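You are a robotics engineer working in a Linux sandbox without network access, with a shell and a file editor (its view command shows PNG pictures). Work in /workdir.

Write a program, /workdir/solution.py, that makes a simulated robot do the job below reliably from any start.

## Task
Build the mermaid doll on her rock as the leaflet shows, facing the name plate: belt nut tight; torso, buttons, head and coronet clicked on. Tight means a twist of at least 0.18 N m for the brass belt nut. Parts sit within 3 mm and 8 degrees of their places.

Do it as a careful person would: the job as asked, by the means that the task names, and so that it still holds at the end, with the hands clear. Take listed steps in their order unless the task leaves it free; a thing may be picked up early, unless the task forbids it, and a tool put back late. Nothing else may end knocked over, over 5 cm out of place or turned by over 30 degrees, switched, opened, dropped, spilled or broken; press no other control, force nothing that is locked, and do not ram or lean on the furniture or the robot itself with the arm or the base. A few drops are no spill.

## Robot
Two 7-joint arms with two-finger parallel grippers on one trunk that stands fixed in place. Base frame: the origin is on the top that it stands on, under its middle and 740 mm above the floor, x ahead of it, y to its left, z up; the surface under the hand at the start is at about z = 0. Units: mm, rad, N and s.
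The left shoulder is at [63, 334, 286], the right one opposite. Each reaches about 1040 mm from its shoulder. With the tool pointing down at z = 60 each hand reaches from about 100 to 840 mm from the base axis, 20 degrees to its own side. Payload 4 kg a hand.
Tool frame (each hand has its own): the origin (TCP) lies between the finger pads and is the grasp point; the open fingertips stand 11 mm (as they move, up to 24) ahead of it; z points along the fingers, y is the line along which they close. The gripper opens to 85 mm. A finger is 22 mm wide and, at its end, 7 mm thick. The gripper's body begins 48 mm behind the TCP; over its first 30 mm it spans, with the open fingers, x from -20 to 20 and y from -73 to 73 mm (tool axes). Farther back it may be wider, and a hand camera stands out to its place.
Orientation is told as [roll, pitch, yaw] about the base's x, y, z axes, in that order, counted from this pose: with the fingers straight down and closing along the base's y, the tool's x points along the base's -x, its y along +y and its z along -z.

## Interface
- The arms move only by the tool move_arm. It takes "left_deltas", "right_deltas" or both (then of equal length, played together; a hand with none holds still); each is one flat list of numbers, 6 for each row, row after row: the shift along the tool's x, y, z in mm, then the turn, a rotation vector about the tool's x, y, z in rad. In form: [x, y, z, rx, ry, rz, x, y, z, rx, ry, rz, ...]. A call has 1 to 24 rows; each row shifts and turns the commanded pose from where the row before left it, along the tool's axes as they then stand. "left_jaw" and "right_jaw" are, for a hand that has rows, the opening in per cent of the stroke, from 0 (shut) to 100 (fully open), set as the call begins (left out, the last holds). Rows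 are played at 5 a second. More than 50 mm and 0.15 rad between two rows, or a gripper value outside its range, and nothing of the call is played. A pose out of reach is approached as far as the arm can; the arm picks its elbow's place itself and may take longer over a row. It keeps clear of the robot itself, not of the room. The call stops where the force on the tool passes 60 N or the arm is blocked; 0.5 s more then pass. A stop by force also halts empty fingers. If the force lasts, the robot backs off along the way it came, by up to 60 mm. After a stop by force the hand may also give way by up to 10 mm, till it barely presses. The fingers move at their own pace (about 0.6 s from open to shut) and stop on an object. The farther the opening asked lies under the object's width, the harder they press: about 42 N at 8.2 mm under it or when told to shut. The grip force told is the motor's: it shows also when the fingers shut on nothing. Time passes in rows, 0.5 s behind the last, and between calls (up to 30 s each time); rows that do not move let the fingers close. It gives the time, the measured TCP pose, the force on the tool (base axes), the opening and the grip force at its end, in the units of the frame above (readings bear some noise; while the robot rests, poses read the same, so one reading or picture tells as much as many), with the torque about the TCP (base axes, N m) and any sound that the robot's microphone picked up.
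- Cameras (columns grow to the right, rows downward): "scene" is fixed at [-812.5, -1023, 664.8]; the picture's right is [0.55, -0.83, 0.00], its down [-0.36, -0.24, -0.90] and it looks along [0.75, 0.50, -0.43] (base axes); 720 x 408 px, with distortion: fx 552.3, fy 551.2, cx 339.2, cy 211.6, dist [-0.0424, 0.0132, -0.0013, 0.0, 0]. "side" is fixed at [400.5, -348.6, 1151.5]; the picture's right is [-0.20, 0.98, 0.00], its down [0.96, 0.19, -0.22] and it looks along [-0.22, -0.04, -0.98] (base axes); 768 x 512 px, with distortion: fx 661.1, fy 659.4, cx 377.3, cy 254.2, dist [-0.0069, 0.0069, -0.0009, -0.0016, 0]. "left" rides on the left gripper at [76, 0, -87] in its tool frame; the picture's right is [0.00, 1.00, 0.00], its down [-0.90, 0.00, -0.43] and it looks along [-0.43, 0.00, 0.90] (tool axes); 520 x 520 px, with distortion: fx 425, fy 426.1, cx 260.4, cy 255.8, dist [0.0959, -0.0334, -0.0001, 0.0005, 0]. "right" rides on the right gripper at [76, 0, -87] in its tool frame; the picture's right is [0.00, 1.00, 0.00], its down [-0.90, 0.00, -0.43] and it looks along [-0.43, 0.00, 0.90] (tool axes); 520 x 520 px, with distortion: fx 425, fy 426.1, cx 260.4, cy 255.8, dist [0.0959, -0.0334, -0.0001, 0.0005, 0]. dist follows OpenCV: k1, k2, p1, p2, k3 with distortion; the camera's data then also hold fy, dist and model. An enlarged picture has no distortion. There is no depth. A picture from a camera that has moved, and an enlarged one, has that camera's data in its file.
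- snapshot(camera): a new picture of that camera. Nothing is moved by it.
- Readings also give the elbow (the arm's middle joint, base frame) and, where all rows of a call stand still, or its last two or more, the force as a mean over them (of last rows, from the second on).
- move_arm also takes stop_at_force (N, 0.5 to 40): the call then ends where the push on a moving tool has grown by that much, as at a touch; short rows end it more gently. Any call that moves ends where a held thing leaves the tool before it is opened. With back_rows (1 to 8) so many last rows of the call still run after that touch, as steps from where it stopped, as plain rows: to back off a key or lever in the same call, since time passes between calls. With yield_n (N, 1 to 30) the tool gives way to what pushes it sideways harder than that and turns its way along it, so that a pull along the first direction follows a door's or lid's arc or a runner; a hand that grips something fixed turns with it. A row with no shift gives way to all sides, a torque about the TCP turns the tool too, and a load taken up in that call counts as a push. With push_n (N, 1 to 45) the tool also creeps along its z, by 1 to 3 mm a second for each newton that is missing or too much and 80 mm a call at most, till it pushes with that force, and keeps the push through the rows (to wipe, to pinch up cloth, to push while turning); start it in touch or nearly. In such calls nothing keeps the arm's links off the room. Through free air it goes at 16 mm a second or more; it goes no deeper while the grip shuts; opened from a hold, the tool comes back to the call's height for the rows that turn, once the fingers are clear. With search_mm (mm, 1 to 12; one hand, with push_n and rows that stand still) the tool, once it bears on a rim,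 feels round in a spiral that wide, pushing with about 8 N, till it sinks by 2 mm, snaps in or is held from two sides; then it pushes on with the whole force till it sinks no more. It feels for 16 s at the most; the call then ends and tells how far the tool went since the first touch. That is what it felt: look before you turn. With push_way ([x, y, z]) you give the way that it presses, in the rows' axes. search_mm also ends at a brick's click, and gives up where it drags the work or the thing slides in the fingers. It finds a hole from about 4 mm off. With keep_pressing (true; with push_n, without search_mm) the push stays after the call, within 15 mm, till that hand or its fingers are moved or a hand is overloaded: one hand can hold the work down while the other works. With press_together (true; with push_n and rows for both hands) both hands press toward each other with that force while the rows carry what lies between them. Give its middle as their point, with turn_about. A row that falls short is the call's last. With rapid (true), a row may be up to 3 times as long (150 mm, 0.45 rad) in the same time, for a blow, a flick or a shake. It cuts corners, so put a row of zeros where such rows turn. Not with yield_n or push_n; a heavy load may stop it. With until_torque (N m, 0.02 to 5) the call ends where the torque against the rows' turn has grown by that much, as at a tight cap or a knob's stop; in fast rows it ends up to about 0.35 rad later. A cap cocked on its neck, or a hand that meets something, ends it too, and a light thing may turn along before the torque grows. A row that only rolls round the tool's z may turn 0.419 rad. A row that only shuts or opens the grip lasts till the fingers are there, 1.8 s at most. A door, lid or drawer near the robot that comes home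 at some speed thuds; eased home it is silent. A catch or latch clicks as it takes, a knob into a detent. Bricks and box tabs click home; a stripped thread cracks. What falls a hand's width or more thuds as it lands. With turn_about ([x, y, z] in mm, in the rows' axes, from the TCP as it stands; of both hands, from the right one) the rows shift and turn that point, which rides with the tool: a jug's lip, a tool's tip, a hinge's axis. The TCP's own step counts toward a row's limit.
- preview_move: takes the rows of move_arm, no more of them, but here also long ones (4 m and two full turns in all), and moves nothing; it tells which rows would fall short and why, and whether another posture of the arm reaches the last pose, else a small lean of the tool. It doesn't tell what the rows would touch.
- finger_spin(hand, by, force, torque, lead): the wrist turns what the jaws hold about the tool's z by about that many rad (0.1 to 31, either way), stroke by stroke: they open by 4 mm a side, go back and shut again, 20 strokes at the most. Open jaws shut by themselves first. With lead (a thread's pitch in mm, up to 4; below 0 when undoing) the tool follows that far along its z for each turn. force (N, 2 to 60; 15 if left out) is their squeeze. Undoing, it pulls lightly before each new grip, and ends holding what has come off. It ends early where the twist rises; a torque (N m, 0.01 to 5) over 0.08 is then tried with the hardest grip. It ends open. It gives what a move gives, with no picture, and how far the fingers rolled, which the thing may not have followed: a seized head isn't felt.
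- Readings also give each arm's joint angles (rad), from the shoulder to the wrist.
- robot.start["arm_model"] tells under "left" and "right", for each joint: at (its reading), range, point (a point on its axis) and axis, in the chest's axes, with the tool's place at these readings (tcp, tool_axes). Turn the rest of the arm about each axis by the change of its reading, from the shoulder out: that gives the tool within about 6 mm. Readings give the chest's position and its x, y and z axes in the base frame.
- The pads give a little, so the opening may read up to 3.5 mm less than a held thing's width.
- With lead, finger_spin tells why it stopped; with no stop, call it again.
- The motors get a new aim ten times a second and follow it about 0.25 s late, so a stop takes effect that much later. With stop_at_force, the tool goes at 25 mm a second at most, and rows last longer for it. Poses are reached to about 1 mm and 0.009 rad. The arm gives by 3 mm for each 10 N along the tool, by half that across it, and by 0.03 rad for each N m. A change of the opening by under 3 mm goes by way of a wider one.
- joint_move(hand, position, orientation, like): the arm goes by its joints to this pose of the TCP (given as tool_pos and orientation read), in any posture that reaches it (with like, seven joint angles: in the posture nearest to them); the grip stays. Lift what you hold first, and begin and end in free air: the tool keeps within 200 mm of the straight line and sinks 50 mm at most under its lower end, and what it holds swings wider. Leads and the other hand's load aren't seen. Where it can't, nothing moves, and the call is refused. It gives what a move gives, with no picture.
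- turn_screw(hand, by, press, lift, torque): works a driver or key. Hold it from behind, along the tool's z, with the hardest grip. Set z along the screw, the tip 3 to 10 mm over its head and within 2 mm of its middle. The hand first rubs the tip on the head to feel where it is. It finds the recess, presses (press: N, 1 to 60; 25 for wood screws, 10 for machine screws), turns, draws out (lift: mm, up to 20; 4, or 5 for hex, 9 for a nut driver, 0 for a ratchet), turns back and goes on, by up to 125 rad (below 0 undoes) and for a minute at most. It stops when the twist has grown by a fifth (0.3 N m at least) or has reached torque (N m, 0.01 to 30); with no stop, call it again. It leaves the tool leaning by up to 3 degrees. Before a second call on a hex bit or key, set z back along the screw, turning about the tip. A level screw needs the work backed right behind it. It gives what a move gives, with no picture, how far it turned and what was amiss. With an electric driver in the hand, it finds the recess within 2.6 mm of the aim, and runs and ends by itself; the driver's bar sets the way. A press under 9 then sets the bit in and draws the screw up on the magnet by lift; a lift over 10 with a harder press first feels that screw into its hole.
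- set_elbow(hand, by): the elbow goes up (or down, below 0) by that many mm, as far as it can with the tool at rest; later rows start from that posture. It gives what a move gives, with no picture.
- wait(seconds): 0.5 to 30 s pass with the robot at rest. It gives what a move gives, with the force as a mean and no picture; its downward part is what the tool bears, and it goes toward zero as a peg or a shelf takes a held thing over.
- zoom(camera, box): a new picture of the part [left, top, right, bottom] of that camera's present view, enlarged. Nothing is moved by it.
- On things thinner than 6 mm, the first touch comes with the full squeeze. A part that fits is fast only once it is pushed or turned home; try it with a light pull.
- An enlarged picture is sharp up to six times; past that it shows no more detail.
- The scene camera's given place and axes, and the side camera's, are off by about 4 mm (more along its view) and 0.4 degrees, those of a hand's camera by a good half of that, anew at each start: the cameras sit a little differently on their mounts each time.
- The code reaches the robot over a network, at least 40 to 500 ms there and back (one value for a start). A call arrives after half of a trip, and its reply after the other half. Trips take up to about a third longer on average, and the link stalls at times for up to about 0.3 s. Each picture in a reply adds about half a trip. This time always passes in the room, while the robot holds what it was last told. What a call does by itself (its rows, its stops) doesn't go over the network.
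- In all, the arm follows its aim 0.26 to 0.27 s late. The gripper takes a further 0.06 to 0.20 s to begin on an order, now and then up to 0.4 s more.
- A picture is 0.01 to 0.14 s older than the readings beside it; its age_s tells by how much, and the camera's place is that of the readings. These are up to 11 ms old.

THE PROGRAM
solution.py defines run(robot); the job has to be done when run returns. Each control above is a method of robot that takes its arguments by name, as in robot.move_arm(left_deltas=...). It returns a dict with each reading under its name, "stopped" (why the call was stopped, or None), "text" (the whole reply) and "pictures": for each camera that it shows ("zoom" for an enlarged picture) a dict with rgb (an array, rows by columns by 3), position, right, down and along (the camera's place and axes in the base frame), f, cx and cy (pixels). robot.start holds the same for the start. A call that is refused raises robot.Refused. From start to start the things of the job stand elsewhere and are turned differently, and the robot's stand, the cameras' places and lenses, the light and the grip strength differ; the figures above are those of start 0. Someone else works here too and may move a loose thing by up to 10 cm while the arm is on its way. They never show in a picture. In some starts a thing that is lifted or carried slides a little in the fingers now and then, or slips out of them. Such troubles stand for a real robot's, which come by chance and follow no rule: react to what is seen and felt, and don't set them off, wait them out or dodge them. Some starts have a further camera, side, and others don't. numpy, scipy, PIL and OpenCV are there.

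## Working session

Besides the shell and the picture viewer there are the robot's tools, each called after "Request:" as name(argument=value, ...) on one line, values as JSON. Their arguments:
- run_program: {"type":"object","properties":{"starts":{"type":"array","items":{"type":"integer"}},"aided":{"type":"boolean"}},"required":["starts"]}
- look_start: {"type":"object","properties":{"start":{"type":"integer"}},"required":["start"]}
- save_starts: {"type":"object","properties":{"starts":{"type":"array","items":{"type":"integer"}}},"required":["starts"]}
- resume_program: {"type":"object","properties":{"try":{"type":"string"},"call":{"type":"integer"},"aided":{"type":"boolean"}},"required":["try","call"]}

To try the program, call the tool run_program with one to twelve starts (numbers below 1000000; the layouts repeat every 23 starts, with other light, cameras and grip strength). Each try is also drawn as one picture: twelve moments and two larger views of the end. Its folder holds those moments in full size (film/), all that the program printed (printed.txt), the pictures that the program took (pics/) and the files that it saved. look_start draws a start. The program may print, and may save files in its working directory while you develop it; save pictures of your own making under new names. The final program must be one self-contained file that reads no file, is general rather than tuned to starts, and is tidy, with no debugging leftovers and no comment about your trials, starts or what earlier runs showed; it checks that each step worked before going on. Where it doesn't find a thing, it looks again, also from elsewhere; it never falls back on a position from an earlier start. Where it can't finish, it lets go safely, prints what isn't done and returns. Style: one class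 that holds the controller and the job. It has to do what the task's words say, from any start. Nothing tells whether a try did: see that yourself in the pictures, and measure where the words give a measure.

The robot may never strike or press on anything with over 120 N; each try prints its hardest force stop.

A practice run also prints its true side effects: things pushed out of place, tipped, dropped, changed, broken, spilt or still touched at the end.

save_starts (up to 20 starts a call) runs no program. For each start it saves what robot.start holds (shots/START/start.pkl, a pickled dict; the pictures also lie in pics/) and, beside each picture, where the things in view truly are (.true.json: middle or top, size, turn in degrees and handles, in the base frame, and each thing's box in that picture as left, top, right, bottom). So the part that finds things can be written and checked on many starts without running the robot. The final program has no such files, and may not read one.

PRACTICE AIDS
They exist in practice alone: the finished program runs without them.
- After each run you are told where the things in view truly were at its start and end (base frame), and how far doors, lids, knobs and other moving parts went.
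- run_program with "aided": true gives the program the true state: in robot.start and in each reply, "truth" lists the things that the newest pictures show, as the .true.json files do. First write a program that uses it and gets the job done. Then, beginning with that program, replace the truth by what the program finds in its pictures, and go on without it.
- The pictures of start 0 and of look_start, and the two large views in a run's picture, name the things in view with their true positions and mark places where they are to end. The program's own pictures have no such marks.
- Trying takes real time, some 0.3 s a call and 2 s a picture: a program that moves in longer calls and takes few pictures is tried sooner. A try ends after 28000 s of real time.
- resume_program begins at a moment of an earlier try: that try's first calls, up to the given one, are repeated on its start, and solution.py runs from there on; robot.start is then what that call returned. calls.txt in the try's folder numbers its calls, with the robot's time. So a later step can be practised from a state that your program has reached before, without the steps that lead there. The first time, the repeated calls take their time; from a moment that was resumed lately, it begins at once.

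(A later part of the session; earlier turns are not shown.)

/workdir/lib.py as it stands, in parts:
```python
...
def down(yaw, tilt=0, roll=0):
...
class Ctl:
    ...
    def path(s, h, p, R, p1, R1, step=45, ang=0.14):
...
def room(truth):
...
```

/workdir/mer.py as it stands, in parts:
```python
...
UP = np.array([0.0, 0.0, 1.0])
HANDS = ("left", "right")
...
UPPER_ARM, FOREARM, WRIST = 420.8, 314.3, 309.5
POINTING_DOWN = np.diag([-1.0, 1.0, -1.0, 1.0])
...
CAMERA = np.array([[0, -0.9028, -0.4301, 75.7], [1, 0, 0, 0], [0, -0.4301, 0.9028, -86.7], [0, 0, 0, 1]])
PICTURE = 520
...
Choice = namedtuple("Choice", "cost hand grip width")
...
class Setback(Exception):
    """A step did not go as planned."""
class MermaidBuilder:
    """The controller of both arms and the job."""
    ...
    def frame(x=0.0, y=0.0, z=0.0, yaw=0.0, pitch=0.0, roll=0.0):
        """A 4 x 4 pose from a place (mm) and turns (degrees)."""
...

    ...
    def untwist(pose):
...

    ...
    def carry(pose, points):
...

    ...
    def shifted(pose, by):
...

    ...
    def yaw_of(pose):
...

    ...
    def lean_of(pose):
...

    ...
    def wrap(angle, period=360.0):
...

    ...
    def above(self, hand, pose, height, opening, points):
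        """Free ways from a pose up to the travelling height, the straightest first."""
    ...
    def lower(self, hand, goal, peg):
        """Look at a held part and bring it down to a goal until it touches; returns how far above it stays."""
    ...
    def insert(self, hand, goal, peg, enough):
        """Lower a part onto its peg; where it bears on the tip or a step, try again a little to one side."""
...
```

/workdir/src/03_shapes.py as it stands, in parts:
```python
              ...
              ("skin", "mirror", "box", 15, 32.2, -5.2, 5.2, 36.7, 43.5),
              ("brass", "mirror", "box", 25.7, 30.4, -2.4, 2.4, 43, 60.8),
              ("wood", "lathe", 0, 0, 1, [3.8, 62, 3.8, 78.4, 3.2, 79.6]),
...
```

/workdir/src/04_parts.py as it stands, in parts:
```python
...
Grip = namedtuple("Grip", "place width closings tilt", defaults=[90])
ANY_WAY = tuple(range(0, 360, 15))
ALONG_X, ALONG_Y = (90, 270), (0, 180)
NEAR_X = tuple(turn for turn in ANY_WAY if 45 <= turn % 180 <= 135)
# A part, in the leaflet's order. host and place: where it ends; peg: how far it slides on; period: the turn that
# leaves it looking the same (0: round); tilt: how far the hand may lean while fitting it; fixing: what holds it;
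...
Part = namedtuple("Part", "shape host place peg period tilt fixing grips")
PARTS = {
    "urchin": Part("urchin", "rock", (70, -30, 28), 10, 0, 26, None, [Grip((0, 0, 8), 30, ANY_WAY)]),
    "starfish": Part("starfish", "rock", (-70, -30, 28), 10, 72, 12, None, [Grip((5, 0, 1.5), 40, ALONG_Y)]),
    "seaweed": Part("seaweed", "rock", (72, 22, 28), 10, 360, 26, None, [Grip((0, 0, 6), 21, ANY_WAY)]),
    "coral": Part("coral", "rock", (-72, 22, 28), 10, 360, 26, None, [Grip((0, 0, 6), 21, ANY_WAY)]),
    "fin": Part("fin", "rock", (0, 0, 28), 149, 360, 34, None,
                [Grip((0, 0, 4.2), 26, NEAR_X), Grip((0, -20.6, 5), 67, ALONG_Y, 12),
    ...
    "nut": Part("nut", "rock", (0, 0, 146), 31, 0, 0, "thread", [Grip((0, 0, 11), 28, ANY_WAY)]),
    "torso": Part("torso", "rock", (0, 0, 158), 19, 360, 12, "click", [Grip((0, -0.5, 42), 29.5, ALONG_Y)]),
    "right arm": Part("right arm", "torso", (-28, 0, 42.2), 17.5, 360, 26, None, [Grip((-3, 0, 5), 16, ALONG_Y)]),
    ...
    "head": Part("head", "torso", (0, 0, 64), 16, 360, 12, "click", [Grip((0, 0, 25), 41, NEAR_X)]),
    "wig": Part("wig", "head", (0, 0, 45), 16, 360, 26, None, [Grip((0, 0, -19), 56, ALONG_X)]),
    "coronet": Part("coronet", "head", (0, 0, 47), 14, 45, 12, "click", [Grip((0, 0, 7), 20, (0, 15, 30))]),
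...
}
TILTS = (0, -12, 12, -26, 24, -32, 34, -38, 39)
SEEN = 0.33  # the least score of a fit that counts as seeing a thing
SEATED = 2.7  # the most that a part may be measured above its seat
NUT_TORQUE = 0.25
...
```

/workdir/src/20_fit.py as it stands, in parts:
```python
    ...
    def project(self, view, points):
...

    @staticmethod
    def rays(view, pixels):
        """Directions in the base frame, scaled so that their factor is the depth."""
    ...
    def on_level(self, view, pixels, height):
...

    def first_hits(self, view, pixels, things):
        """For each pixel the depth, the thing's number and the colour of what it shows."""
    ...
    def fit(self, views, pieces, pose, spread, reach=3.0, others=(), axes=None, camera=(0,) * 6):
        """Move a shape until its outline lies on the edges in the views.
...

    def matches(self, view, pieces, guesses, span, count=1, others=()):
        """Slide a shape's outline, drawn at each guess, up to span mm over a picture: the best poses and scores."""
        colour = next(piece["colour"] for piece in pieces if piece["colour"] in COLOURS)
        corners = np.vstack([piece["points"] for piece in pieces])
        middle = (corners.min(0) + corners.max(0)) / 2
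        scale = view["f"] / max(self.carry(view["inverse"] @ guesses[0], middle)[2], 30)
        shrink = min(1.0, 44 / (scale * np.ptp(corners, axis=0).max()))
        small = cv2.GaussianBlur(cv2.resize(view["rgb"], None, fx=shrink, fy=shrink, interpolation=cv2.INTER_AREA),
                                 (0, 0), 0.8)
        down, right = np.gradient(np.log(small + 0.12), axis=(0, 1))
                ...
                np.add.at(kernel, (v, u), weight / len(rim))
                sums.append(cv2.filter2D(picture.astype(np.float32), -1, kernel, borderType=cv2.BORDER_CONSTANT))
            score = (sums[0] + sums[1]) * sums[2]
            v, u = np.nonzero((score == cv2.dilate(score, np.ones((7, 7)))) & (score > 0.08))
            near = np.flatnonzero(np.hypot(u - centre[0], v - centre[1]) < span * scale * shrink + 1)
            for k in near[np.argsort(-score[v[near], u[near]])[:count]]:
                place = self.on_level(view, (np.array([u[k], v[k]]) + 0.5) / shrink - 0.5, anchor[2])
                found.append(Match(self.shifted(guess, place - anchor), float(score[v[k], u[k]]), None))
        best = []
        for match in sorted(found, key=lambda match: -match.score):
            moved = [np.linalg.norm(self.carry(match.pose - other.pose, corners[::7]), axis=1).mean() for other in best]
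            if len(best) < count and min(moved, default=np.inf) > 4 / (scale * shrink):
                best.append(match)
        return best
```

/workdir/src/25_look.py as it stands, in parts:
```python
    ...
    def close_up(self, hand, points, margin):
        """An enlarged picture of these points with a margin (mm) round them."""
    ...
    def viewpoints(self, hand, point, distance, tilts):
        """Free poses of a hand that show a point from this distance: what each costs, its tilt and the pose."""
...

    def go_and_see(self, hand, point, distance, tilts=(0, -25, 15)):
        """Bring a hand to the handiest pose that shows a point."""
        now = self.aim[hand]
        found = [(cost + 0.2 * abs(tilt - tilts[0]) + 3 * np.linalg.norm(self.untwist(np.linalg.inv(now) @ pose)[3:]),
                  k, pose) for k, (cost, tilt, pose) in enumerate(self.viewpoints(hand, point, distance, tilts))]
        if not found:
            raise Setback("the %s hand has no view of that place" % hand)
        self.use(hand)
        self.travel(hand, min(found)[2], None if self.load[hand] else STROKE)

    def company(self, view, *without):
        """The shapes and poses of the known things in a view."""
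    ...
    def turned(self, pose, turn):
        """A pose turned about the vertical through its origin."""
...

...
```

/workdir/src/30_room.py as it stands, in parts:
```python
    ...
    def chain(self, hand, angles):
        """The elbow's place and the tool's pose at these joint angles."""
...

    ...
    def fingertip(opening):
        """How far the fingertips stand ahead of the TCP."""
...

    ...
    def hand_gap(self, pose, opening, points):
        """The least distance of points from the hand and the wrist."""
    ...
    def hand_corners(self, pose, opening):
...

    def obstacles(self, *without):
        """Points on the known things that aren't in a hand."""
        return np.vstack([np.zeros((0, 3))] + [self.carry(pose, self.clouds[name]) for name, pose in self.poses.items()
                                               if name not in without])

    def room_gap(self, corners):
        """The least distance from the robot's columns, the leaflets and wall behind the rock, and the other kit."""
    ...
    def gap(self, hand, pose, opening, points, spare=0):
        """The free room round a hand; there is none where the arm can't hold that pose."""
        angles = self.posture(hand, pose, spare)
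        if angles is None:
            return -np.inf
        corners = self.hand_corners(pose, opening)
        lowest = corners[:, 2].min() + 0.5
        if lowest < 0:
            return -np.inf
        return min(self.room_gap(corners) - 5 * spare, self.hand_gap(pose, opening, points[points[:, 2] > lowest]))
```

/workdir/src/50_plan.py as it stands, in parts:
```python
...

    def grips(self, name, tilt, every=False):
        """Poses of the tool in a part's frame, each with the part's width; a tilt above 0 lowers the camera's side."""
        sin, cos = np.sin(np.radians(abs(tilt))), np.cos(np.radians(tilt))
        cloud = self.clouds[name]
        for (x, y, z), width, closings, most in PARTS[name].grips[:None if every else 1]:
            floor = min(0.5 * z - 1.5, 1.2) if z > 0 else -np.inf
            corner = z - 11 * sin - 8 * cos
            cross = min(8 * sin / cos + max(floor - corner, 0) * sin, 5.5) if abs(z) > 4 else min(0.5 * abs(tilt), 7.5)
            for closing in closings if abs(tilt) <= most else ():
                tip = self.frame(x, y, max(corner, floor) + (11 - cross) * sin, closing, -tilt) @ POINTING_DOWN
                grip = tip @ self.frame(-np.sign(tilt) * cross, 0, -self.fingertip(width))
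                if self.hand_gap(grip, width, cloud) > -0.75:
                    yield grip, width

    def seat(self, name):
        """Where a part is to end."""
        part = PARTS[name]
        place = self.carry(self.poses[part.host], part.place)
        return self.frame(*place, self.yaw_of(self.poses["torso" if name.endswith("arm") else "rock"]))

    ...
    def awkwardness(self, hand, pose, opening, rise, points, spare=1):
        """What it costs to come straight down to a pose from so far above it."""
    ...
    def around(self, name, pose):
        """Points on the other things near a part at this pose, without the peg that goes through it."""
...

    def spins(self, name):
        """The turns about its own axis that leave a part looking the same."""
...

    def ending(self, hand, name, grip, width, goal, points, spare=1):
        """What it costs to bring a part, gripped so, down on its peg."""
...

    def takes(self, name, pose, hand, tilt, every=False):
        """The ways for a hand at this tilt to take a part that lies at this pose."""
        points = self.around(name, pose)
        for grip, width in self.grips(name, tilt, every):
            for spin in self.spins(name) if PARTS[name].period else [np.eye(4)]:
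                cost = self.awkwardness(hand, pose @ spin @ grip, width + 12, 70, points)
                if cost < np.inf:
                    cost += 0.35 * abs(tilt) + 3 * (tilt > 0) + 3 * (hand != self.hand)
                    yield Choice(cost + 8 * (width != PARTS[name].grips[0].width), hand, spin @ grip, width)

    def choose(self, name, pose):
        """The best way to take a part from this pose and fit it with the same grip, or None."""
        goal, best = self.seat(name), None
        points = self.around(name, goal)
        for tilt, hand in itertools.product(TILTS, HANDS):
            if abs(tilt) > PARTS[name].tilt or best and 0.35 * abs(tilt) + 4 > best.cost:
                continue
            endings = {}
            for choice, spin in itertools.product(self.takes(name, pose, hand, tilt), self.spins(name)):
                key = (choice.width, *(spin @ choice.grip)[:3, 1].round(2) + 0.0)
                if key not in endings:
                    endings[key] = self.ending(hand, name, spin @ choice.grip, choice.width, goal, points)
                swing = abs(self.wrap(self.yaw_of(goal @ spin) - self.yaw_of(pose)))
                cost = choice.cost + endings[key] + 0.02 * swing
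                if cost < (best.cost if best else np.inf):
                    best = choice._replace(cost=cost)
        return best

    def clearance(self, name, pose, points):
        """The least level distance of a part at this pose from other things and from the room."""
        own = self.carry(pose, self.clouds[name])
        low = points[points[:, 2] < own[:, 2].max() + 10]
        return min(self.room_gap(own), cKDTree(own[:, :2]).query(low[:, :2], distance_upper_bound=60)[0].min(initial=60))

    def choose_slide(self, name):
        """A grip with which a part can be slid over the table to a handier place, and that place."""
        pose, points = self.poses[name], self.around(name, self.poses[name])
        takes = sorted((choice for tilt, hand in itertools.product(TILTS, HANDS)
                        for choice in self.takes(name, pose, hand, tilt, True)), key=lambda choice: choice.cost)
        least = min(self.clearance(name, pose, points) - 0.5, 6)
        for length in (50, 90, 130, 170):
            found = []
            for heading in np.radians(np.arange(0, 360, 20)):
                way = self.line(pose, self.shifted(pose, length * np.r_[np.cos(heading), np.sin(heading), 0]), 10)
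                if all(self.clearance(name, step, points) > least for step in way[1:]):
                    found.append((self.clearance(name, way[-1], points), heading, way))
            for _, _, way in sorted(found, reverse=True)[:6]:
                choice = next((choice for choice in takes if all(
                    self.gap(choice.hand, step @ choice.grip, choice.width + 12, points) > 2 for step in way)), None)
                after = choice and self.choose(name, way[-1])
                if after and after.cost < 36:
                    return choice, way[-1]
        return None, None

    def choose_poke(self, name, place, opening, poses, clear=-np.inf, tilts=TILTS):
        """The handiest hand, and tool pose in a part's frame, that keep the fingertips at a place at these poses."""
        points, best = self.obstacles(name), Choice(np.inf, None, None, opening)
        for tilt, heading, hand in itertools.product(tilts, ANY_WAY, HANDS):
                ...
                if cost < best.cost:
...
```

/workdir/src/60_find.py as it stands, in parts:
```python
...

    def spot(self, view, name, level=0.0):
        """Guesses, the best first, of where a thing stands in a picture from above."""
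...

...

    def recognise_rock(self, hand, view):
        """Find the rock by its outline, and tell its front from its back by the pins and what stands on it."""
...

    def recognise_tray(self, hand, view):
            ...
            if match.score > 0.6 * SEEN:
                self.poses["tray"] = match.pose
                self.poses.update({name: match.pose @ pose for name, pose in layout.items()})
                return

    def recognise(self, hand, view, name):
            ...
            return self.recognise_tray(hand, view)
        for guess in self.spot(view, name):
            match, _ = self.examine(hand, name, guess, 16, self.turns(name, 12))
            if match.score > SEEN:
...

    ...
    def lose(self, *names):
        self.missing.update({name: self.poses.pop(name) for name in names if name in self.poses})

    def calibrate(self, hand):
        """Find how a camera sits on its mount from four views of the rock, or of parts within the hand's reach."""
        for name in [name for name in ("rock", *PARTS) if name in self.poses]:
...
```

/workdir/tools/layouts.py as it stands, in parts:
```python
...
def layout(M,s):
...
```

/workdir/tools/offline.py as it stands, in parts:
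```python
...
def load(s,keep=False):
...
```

View /tmp/g.png

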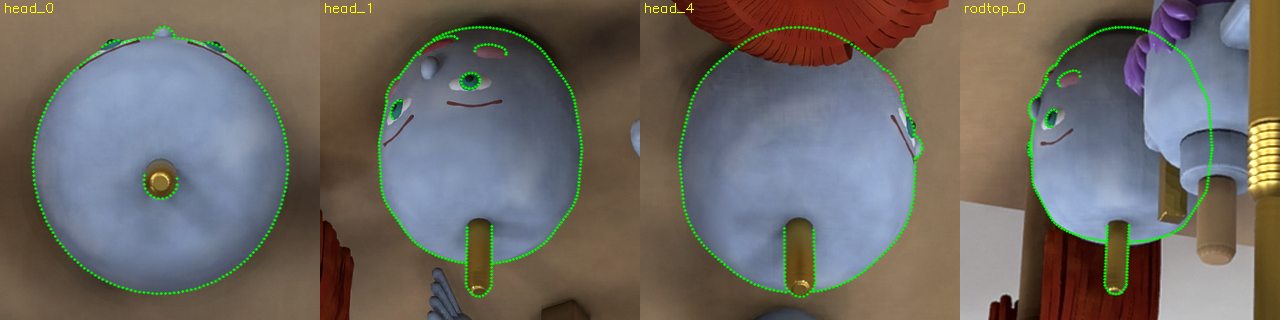

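```bash
cd /workdir && cp -r src src_ctx5 && python3 - <<'E'
def edit(p,*pairs):
    s=open(p).read()
    for a,b in pairs:
        assert s.count(a)==1,(p,a,s.count(a))
        s=s.replace(a,b)
    open(p,'w').write(s)
def between(p,a,b,new):
    s=open(p).read(); i=s.index(a); j=s.index(b,i) if b else len(s); open(p,'w').write(s[:i]+new+s[j:])

edit('src/03_shapes.py',('43, 60.8]','43, 60]') if False else ('2.4, 43, 60.8)','2.4, 43, 60)'))
between('src/04_parts.py','    "seaweed": Part','    "fin": Part','''    "seaweed": Part("seaweed", "rock", (72, 22, 28), 10, 360, 26, None, PLANT_GRIPS),
    "coral": Part("coral", "rock", (-72, 22, 28), 10, 360, 26, None, PLANT_GRIPS),
''')
between('src/04_parts.py','    "torso": Part','    "wig": Part','''    "torso": Part("torso", "rock", (0, 0, 159.5), 17.5, 360, 12, "click",
                  [Grip((0, -0.5, 42), 29.5, ALONG_Y), Grip((0, 0, 13), 31.5, ALONG_X)]),
    "right arm": Part("right arm", "torso", (-28, 0, 44.5), 15.5, 360, 26, None,
                      [Grip((-3, 0, 5), 16, ALONG_Y), Grip((-16, 0, -15), 10.5, ANY_WAY)]),
    "left arm": Part("left arm", "torso", (28, 0, 44.5), 15.5, 360, 26, None,
                     [Grip((3, 0, 5), 16, ALONG_Y), Grip((16, 0, -15), 10.5, ANY_WAY)]),
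    "right button": Part("button", "torso", (-28, 0, 54.3), 6, 0, 12, "click", [Grip((0, 0, 5), 16, ANY_WAY)]),
    "left button": Part("button", "torso", (28, 0, 54.3), 6, 0, 12, "click", [Grip((0, 0, 5), 16, ANY_WAY)]),
    "necklace": Part("necklace", "torso", (0, 0, 56), 23.6, 30, 12, None, [Grip((0, 0, 3), 27, (15,))]),
    "head": Part("head", "torso", (0, 0, 64), 15.6, 360, 12, "click",
                 [Grip((0, 0, 25), 40.5, range(45, 136, 15)), Grip((0, 0, 24), 41, ANY_WAY)]),
''')
edit('src/04_parts.py',
 ('# A part, in','PLANT_GRIPS = [Grip((0, 0, 6), 21, ANY_WAY), Grip((0, 0, 11), 20.5, ANY_WAY)]\n# A part, in'),
 ('TILTS = (0, -12, 12, -26, 24, -32, 34, -38, 39)\n','''HANGING = ("right arm", "left arm", "wig")  # the parts that can't stand
FACE = ("iris", "lips", "rouge")
# How the hand may lean for a standing part and for a tipped one; above 0 the camera's side is the lower.
TILTS = (0, -12, 12, -26, 24, -32, 34, -38, 39)
STEEP = (0, -15, 15, -30, 30, -42, 41, 47, -52, -60)
TIPPED = 8  # the least lean of a part that doesn't count as standing
'''),
 ('SEATED = 2.7','SEATED = 2.8'))

edit('src/20_fit.py',
 ('count=1, others=()):','count=1, others=(), apart=0):'),
 ('''over a picture: the best poses and scores."""''','''over a picture.

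        Returns the best poses and scores; with apart (mm), only the best one at each place."""'''),
 ('''        best = []
        for match in sorted(found, key=lambda match: -match.score):
            moved = [np.linalg.norm(self.carry(match.pose - other.pose, corners[::7]), axis=1).mean() for other in best]
            if len(best) < count and min(moved, default=np.inf) > 4 / (scale * shrink):
                best.append(match)
        return best''','''        best, marks = [], middle[None] if apart else corners[::7]
        for match in sorted(found, key=lambda match: -match.score):
            if len(best) < count and all(np.linalg.norm(self.carry(match.pose - other.pose, marks), axis=1).mean()
                                         > max(apart, 4 / (scale * shrink)) for other in best):
                best.append(match)
        return best
'''))

edit('src/30_room.py',
 ('''        """Points on the known things that aren't in a hand."""
        return np.vstack([np.zeros((0, 3))] + [self.carry(pose, self.clouds[name]) for name, pose in self.poses.items()
                                               if name not in without])
''','''        """Points on the known things that aren't in a hand; a lost doll counts where it was last seen."""
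        poses = {name: self.missing[name] for name in ("rock", *self.mounted) if name in self.missing}
        return np.vstack([np.zeros((0, 3))] + [self.carry(pose, self.clouds[name])
                                               for name, pose in {**poses, **self.poses}.items() if name not in without])
'''),
 ('''        return min(self.room_gap(corners) - 5 * spare, self.hand_gap(pose, opening, points[points[:, 2] > lowest]))
''','''        wrist = self.carry(pose, [0, 0, -WRIST])
        forearm, high = self.chain(hand, angles)[0] - wrist, points[points[:, 2] > wrist[2] - 80] - wrist
        off = high - np.clip(high @ forearm / FOREARM ** 2, 0, 1)[:, None] * forearm
        return min(self.room_gap(corners) - 5 * spare, self.hand_gap(pose, opening, points[points[:, 2] > lowest]),
                   np.linalg.norm(off, axis=1).min(initial=np.inf) - 55)
'''))

between('src/60_find.py','    def spot(','    def recognise_rock','''    def rests(self, name):
        """The poses in which a part can lie on a level surface."""
        cloud, period = self.clouds[name], 0 if name == "head" else PARTS[name].period
        centre = cloud.mean(0) * [bool(period), bool(period), 1]
        points = np.vstack([piece["points"] for piece in self.shapes[name] if piece["colour"] not in FACE])
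        hull = ConvexHull(points - centre)
        rim, found = hull.points[hull.vertices], [] if name in HANGING else [np.eye(4)]
        rocking = np.array([self.frame(yaw=turn, pitch=5)[:3, 2] for turn in range(0, 360, 45)])
        for *down, offset in sorted(hull.equations.tolist(), key=lambda plane: -plane[3]):
            spin = 90 - np.degrees(np.arctan2(down[1], down[0]))
            lie = self.frame(roll=-np.degrees(np.arccos(np.clip(-down[2], -1, 1)))) @ self.frame(yaw=spin)
            if (self.carry(lie, rim) @ rocking.T).min(0).max() < offset + 0.12:
                lie = lie @ self.frame(yaw=self.wrap(spin, period or 1e-3) - spin)
                if all(max((other @ turn)[2, :3] @ lie[2, :3] for turn in self.spins(name)) < 0.9 for other in found):
                    found.append(self.shifted(lie, -self.carry(lie, centre) - UP * offset))
        return found

    def guesses(self, name, point, rest):
        """A thing at a point, lying in one way, at each turn."""
        turns = self.turns(name, 12) if abs(rest[2, 2]) > 0.99 else range(0, 360, 12)
        return [self.frame(*point, turn) @ rest for turn in turns]

    def level(self, point):
        """The height of the rock's top, the tray or the table under a point."""
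        rock, tray = (np.abs(self.carry(np.linalg.inv(self.poses[name]), point)[:2] - middle) / size
                      if name in self.poses else np.full(2, np.inf)
                      for name, middle, size in (("rock", 0, (101, 77)), ("tray", -5, (103, 123))))
        return 28.0 if np.hypot(*rock) < 1 else 8.0 if tray.max() < 1 else 0.0

    def along_sight(self, view, point, rise):
        """The shift by which a point gets higher and yet stays where it is in a view."""
        way = view["pose"][:3, 3] - point
        return way * rise / way[2]

    def spot(self, view, name, rests=None):
        """Guesses, the best first, of where a thing stands, or lies in one of these ways, in a picture from above."""
        under = self.on_level(view, view["centre"] - [0, 30], 0)
        guesses = [guess for rest in rests or [np.eye(4)] for guess in self.guesses(name, under, rest)]
        known, found = self.company(view, *(("rock", "tray") if rests else ())), []
        for match in self.matches(view, self.shapes[name], guesses, np.inf, 10 if rests else 5, (), 20 * bool(rests)):
            place = self.middle(name, match.pose)
            pixels = self.project(view, self.carry(match.pose, self.clouds[name][::7]))
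            shown = ((pixels > 0) & (pixels < PICTURE)).all(1) & (self.first_hits(view, pixels, view["hand"])[1] < 0)
            taken = self.first_hits(view, self.project(view, place[None]), known)[1][0] >= 0
            far = self.room is not None and np.linalg.norm(place - self.room[:3, 3]) > 560
            if match.score > 0.15 and shown.mean() > 0.8 and self.room_gap(place[None]) > 0 and not (taken or far):
                found.append(match.pose)
        return found[:3]

    def faced(self, view, pose, span):
        """An upright head's pose, turned by up to span so that its face lies where it is seen, or None."""
        face, skull = ([piece for piece in self.shapes["head"] if (piece["colour"] in FACE) == kind]
                       for kind in (True, False))
        others = self.company(view, "head") + [(skull, pose)]
        match = self.best(self.fit([view], face, pose @ self.frame(yaw=turn), (0.2, 0.2, 0.2, 0, 0, 8), 2, others)
                          for turn in range(-span, span + 1, 12))
        return pose @ self.frame(yaw=self.yaw_of(np.linalg.inv(pose) @ match.pose)) if match.score > SEEN else None

    def examine(self, hand, name, guess, doubt, turns):
        """Measure a thing that is within doubt (mm) of a guess, turned by about one of the turns."""
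        view = self.close_up(hand, self.carry(guess, self.clouds[name]), doubt + 5)
        shape, others = self.shapes[name], self.company(view, name)
        starts = [match.pose for match in self.matches(view, shape, [self.turned(guess, turn) for turn in turns],
                                                       doubt, 3, others)] if doubt > 4 else []
        lean = 3 if guess[2, 3] > 50 or self.lean_of(guess) > 1 else 0
        spread = (3, 3, 0.2 * lean, lean, lean, 6 if len(self.turns(name, 1)) > 1 or self.is_tipped(guess) else 0)
        reach = max(3, np.ptp(self.clouds[name], axis=0).max() / 20)
        near, *rest = (self.fit([view], shape, start, spread, reach, others, self.frame(*self.middle(name, start)))
                       for start in [guess] + starts)
        match = self.best([near] + [other for other in rest if other.score > near.score + 0.03])
        if name == "head" and name in self.missing and doubt > 4 and not self.is_tipped(guess):
            pose = self.faced(view, match.pose, 180)
            match = match._replace(pose=self.turned(match.pose, 140) if pose is None else pose)
        return match, view

    def recognise_lying(self, hand, view, name):
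        """Find a part that may have fallen, from above and then from the side as well."""
        shape, rests, found = self.shapes[name], self.rests(name), []
        for guess in self.spot(view, name, rests):
            point = self.middle(name, guess)
            level = next(level for level in (28, 8, 0)
                         if level <= self.level(point + self.along_sight(view, point, level)))
            shift = self.along_sight(view, point, level)
            top = self.close_up(hand, self.carry(guess, self.clouds[name]) + shift, 20)
            others = self.company(top)
            for rest in rests:
                starts = self.guesses(name, np.r_[(point + shift)[:2], level], rest)
                found += [(self.fit([top], shape, start.pose, (3, 3, 1, 6, 6, 6), 3, others,
                                    self.frame(*self.middle(name, start.pose))), top)
                          for start in self.matches(top, shape, starts, 25, 2, others)]
        found.sort(key=lambda each: -each[0].score)
        if not found or found[0][0].score < 0.8 * SEEN:
            return
        first, top = found[0]
        self.go_and_see(hand, self.middle(name, first.pose), 230, (15, 0, 28, -12), name, first.pose)
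        views = [top, self.close_up(hand, self.carry(first.pose, self.clouds[name]), 20)]
        others = self.company(views[1])
        starts = [self.shifted(match.pose, self.along_sight(top, self.middle(name, match.pose), rise))
                  for match in [match for match, seen in found if seen is top][:6] for rise in (0, 9)]
        match = self.best(self.fit(views, shape, start, (4, 4, 4, 7, 7, 7), 4, others,
                                   self.frame(*self.middle(name, start))) for start in starts)
        if match.score > SEEN:
            place, level = match.pose[:3, 3], self.level(match.pose[:3, 3])
            stands = not self.is_tipped(match.pose) and abs(place[2] - level) < 4
            self.poses[name] = self.frame(*place[:2], level, self.yaw_of(match.pose)) if stands else match.pose

''')
edit('src/60_find.py',
 ('''        for guess in self.spot(view, name):
''','''        if name in self.missing:
            return self.recognise_lying(hand, view, name)
        for guess in self.spot(view, name):
'''),
 ('''                self.poses["tray"] = match.pose
                self.poses.update({name: match.pose @ pose for name, pose in layout.items()})
''','''                self.poses["tray"] = match.pose
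                if np.linalg.norm(match.pose - self.missing.get("tray", 0)) > 5:
                    self.poses.update({name: match.pose @ pose for name, pose in layout.items()})
'''),
 ('''        self.missing.update({name: self.poses.pop(name) for name in names if name in self.poses})
''','''        self.missing.update({name: self.poses.pop(name) for name in names if name in self.poses})
        if "rock" not in names:
            self.mounted = [name for name in self.mounted if name not in names]
'''))
edit('src/25_look.py',
 ('''    def go_and_see(self, hand, point, distance, tilts=(0, -25, 15)):
        """Bring a hand to the handiest pose that shows a point."""
        now = self.aim[hand]
        found = [(cost + 0.2 * abs(tilt - tilts[0]) + 3 * np.linalg.norm(self.untwist(np.linalg.inv(now) @ pose)[3:]),
                  k, pose) for k, (cost, tilt, pose) in enumerate(self.viewpoints(hand, point, distance, tilts))]
        if not found:
''','''    def is_hidden(self, point, eye, without):
        """Whether a known thing lies between an eye and a point."""
        way, points = (eye - point) / np.linalg.norm(eye - point), self.obstacles(without) - point
        along = points @ way
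        return ((along > 20) & (np.linalg.norm(points - along[:, None] * way, axis=1) < 12)).any()

    def go_and_see(self, hand, point, distance, tilts, name=None):
        """Bring a hand to the handiest pose that shows a point; with a name, the way to that part should be open."""
        now, found = np.linalg.inv(self.aim[hand]), []
        for k, (cost, tilt, pose) in enumerate(self.viewpoints(hand, point, distance, tilts)):
            cost += 0.2 * abs(tilt - tilts[0]) + 3 * np.linalg.norm(self.untwist(now @ pose)[3:])
            found.append((cost + 15 * bool(name and self.is_hidden(point, (pose @ CAMERA)[:3, 3], name)), k, pose))
        if not found:
'''),
 ('''    @staticmethod
    def best(''','''    def is_tipped(self, pose):
        return self.lean_of(pose) > TIPPED

    @staticmethod
    def best('''))
edit('src/60_find.py',('(15, 0, 28, -12), name, first.pose)','(15, 0, 28, -12), name)'))

between('src/50_plan.py','    def grips(','    def seat(','''    def pinch(self, point, heading, tilt, width):
        """The tool's pose for a grip at a point, whose z is its height over what the part lies on."""
        (x, y, z), sin, cos = point, np.sin(np.radians(abs(tilt))), np.cos(np.radians(tilt))
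        floor = min(0.5 * z - 1.5, 1.2) if z > 0 else -np.inf
        corner = z - 11 * sin - 8 * cos
        if abs(z) > 4:
            cross = min(8 * sin / cos + max(floor - corner, 0) * sin, 5.5 + 0.3 * max(abs(tilt) - 34, 0), 10)
        else:
            cross = min(0.5 * abs(tilt), 9.5)
        tip = self.frame(x, y, max(corner, floor) + (11 - cross) * sin, heading, -tilt) @ POINTING_DOWN
        return tip @ self.frame(-np.sign(tilt) * cross, 0, -self.fingertip(width))

    def grips(self, name, pose, tilt, every):
        """Poses of the tool at this tilt in the frame of a part that lies at this pose, each with the part's width."""
        part, cloud, tipped = PARTS[name], self.clouds[name], self.is_tipped(pose)
        lie = self.shifted(pose, -UP * self.carry(pose, cloud)[:, 2].min()) if tipped else np.eye(4)
        for place, width, closings, most in part.grips[:None if every else 1]:
            for spin, closing in itertools.product(self.spins(name) if part.period else [np.eye(4)], closings):
                x, y, z = (lie @ spin @ self.frame(yaw=closing))[:3, 1]
                if abs(z) < 0.2 and abs(tilt) <= most:
                    tool = self.pinch(self.carry(lie @ spin, place), np.degrees(np.arctan2(-x, y)), tilt, width)
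                    grip = np.linalg.inv(lie) @ tool
                    if self.hand_gap(grip, width, cloud) > -0.75:
                        yield grip, width

''')
between('src/50_plan.py','    def takes(','    def clearance(','''    def takes(self, name, pose, hand, tilt, every=False):
        """The ways for a hand at this tilt to take a part that lies at this pose."""
        points = self.around(name, pose)
        for grip, width in self.grips(name, pose, tilt, every):
            cost = self.awkwardness(hand, pose @ grip, width + 12, 70, points)
            if cost < np.inf:
                cost += 0.35 * abs(tilt) + 3 * (tilt > 0) + 3 * (hand != self.hand)
                yield Choice(cost + 8 * (width != PARTS[name].grips[0].width), hand, grip, width)

    def all_takes(self, name, tilts, every):
        """The ways for either hand to take a part from where it lies, the handiest first."""
        return sorted((choice for tilt, hand in itertools.product(tilts, HANDS)
                       for choice in self.takes(name, self.poses[name], hand, tilt, every)),
                      key=lambda choice: choice.cost)

    def choose(self, name, pose):
        """The best way to take a part from this pose and fit it with the same grip, or None."""
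        goal, best, tipped, endings = self.seat(name), None, self.is_tipped(pose), {}
        points = self.around(name, goal)
        tilts = STEEP * (name in HANGING) if tipped else [tilt for tilt in TILTS if abs(tilt) <= PARTS[name].tilt]
        for tilt, hand in itertools.product(tilts, HANDS):
            if best and 0.35 * abs(tilt) + 4 > best.cost:
                continue
            for choice, spin in itertools.product(self.takes(name, pose, hand, tilt, tipped), self.spins(name)):
                grip = spin @ choice.grip
                key = (hand, choice.width, *grip[:3, :3].round(2).ravel() + 0.0)
                if key not in endings:
                    endings[key] = self.ending(hand, name, grip, choice.width, goal, points)
                swing = abs(self.wrap(self.yaw_of(goal @ spin) - self.yaw_of(pose)))
                cost = choice.cost + endings[key] + 0.02 * swing + tipped * (self.lean_of(grip @ POINTING_DOWN) / 14) ** 2
                if cost < (best.cost if best else np.inf):
                    best = choice._replace(cost=cost)
        return best

''')
edit('src/50_plan.py',
 ('''        takes = sorted((choice for tilt, hand in itertools.product(TILTS, HANDS)
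                        for choice in self.takes(name, pose, hand, tilt, True)), key=lambda choice: choice.cost)
''','''        takes = self.all_takes(name, TILTS, True)
'''),
 ('''    def choose_poke(''','''    def rightings(self, name, grip, width):
        """Ways to set down a part gripped so, the most upright first: a cost, the tool's tilt and its height."""
        held, tilts = np.linalg.inv(grip), np.arange(-72, 46, 3)
        ups = np.array([-np.sin(np.radians(tilts)), 0 * tilts, -np.cos(np.radians(tilts))])
        leans = np.degrees(np.arccos(np.clip(held[:3, 2] @ ups, -1, 1)))
        foot = (self.carry(held, self.clouds[name]) @ ups).min(0)
        drops = np.maximum(foot - (self.hand_corners(np.eye(4), width + 8) @ ups).min(0) + 1, 0)
        costs = np.abs(leans - 85 * (name in HANGING)) + (tilts / 14) ** 2 + 1.5 * drops
        return sorted(np.c_[costs, tilts, drops - foot][drops < 11].tolist())

    def choose_place(self, hand):
        """The tool's pose for setting a held part down on a free spot of the table, as upright as can be."""
        name, held, width = self.load[hand]
        points, now = self.obstacles(), self.aim[hand][:3, 3]
        spots = self.carry(self.room, list(itertools.product(range(-380, 421, 50), range(-230, 121, 50), [0])))
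        spots = [spot for spot in spots[cKDTree(points[:, :2]).query(spots[:, :2])[0] > 65]
                 if self.room_gap(spot[None]) > 80]
        for _, tilt, height in self.rightings(name, np.linalg.inv(held), width):
            found = []
            for spot, heading in itertools.product(spots, range(0, 360, 20)):
                tool = self.frame(*spot[:2], height, heading, -tilt) @ POINTING_DOWN
                cost = self.awkwardness(hand, tool, width + 8, 44, points[np.abs(points - spot)[:, :2].max(1) < 330])
                if cost < np.inf and self.gap(hand, tool @ self.frame(z=-40), width + 8, points) > 3:
                    found.append((cost + 0.02 * np.linalg.norm(spot - now), len(found), tool))
            tools = [tool for _, _, tool in sorted(found)[:25]]
            if tools:
                return next((tool for tool in tools if self.choose(name, tool @ held)), tools[0])
        raise Setback("there is no free place for the %s" % name)

    def choose_poke('''))
E
python3 build.py; cat > /tmp/d.py <<'E'
import sys; sys.path.insert(0,'/workdir/tools')
from layouts import *
import time
np.set_printoptions(precision=1,suppress=True)
M=MermaidBuilder(Fake)
for n in PARTS:
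    t=time.time(); R=M.rests(n); print(n,'%.1fs'%(time.time()-t),*['%.0f@%.0f/h%.0f(low %.1f)'%(M.lean_of(r),np.degrees(np.arctan2(-r[2,1],-r[2,0])),M.carry(r,M.clouds[n].mean(0))[2],M.carry(r,M.clouds[n])[:,2].min()) for r in R])
E
python3 /tmp/d.py
```

```text
urchin 0.6s 0@-180/h9(low 0.0) 180@90/h10(low 0.0) 106@90/h14(low -0.0)
starfish 0.1s 0@-180/h5(low 0.0) 180@72/h9(low 0.0) 141@108/h10(low -0.1)
seaweed 0.1s 0@-180/h26(low 0.0) 95@81/h8(low 0.1) 95@-50/h9(low 0.0) 96@-159/h9(low 0.0) 92@54/h9(low 0.0) 91@112/h10(low 0.0) 92@-77/h10(low -0.0) 90@-23/h10(low -0.0) 90@-103/h11(low -0.0) 89@176/h11(low 0.0) 87@22/h11(low 0.0) 87@139/h12(low 0.0)
coral 0.1s 0@-180/h29(low 0.0) 94@-57/h9(low -0.0) 94@180/h10(low -0.0) 89@30/h10(low -0.0) 89@88/h10(low 0.0) 89@-32/h11(low 0.0) 88@58/h11(low -0.0) 89@-85/h11(low -0.0) 89@150/h11(low 0.1) 87@5/h11(low 0.0) 87@118/h12(low 0.0) 89@-149/h12(low -0.0) 87@-113/h13(low -0.0)
fin 0.1s 0@-180/h5(low 0.0) 177@-90/h6(low -0.0) 88@29/h28(low -0.0) 88@151/h28(low -0.0) 90@-90/h38(low 0.0)
purple tail section 0.6s 0@-180/h13(low 0.0) 180@90/h11(low -0.0) 72@90/h15(low -0.0) 125@90/h18(low -0.0)
blue tail section 0.4s 0@-180/h13(low 0.0) 180@90/h11(low -0.0) 71@90/h19(low -0.1)
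teal tail section 0.6s 0@-180/h13(low 0.0) 180@90/h11(low -0.0) 71@90/h23(low -0.1)
green tail section 1.0s 0@-180/h12(low 0.0) 180@90/h12(low -0.0) 77@90/h26(low -0.1)
frill 0.3s 0@-180/h5(low 0.0) 180@90/h5(low -0.0) 85@90/h28(low -0.1)
nut 0.6s 0@-180/h6(low 0.0) 180@90/h6(low -0.0) 90@90/h14(low -0.0) 117@90/h14(low -0.0)
torso 0.1s 0@-180/h36(low 0.0) 87@94/h15(low 0.0) 98@-90/h15(low 0.0) 63@180/h28(low -0.0) 63@0/h28(low -0.0) 144@180/h37(low 0.0) 144@0/h37(low 0.0) 180@0/h44(low 0.0)
right arm 0.1s 96@-169/h8(low -0.0) 60@28/h8(low 0.0) 114@-147/h11(low -0.0) 71@68/h11(low -0.0) 84@92/h12(low 0.0) 88@119/h13(low 0.0) 125@-119/h14(low -0.0) 81@-13/h15(low 0.0) 122@-86/h18(low -0.0) 101@-40/h19(low -0.0)
left arm 0.1s 96@-11/h8(low 0.0) 60@152/h8(low 0.0) 114@-33/h11(low -0.0) 71@112/h11(low -0.0) 84@88/h12(low 0.0) 88@61/h13(low -0.0) 125@-61/h14(low -0.0) 81@-167/h15(low -0.0) 122@-95/h18(low -0.0) 101@-139/h19(low 0.0)
right button 0.7s 0@-180/h5(low 0.0) 180@90/h5(low 0.0) 89@90/h8(low 0.0)
left button 0.7s 0@-180/h5(low 0.0) 180@90/h5(low 0.0) 89@90/h8(low 0.0)
necklace 0.2s 0@-180/h3(low 0.0) 180@90/h4(low -0.0) 91@104/h14(low 0.1)
head 0.1s 0@-180/h25(low 0.0) 85@90/h21(low -0.1) 119@90/h23(low -0.1) 180@90/h36(low 0.0)
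wig 0.1s 110@86/h15(low 0.0) 174@86/h21(low -0.0) 54@-90/h22(low 0.0) 83@-50/h30(low -0.0) 83@-131/h30(low 0.0)
coronet 0.2s 0@-180/h9(low 0.0) 180@90/h7(low 1.6) 83@94/h10(low -0.1) 108@112/h11(low -0.1)
```

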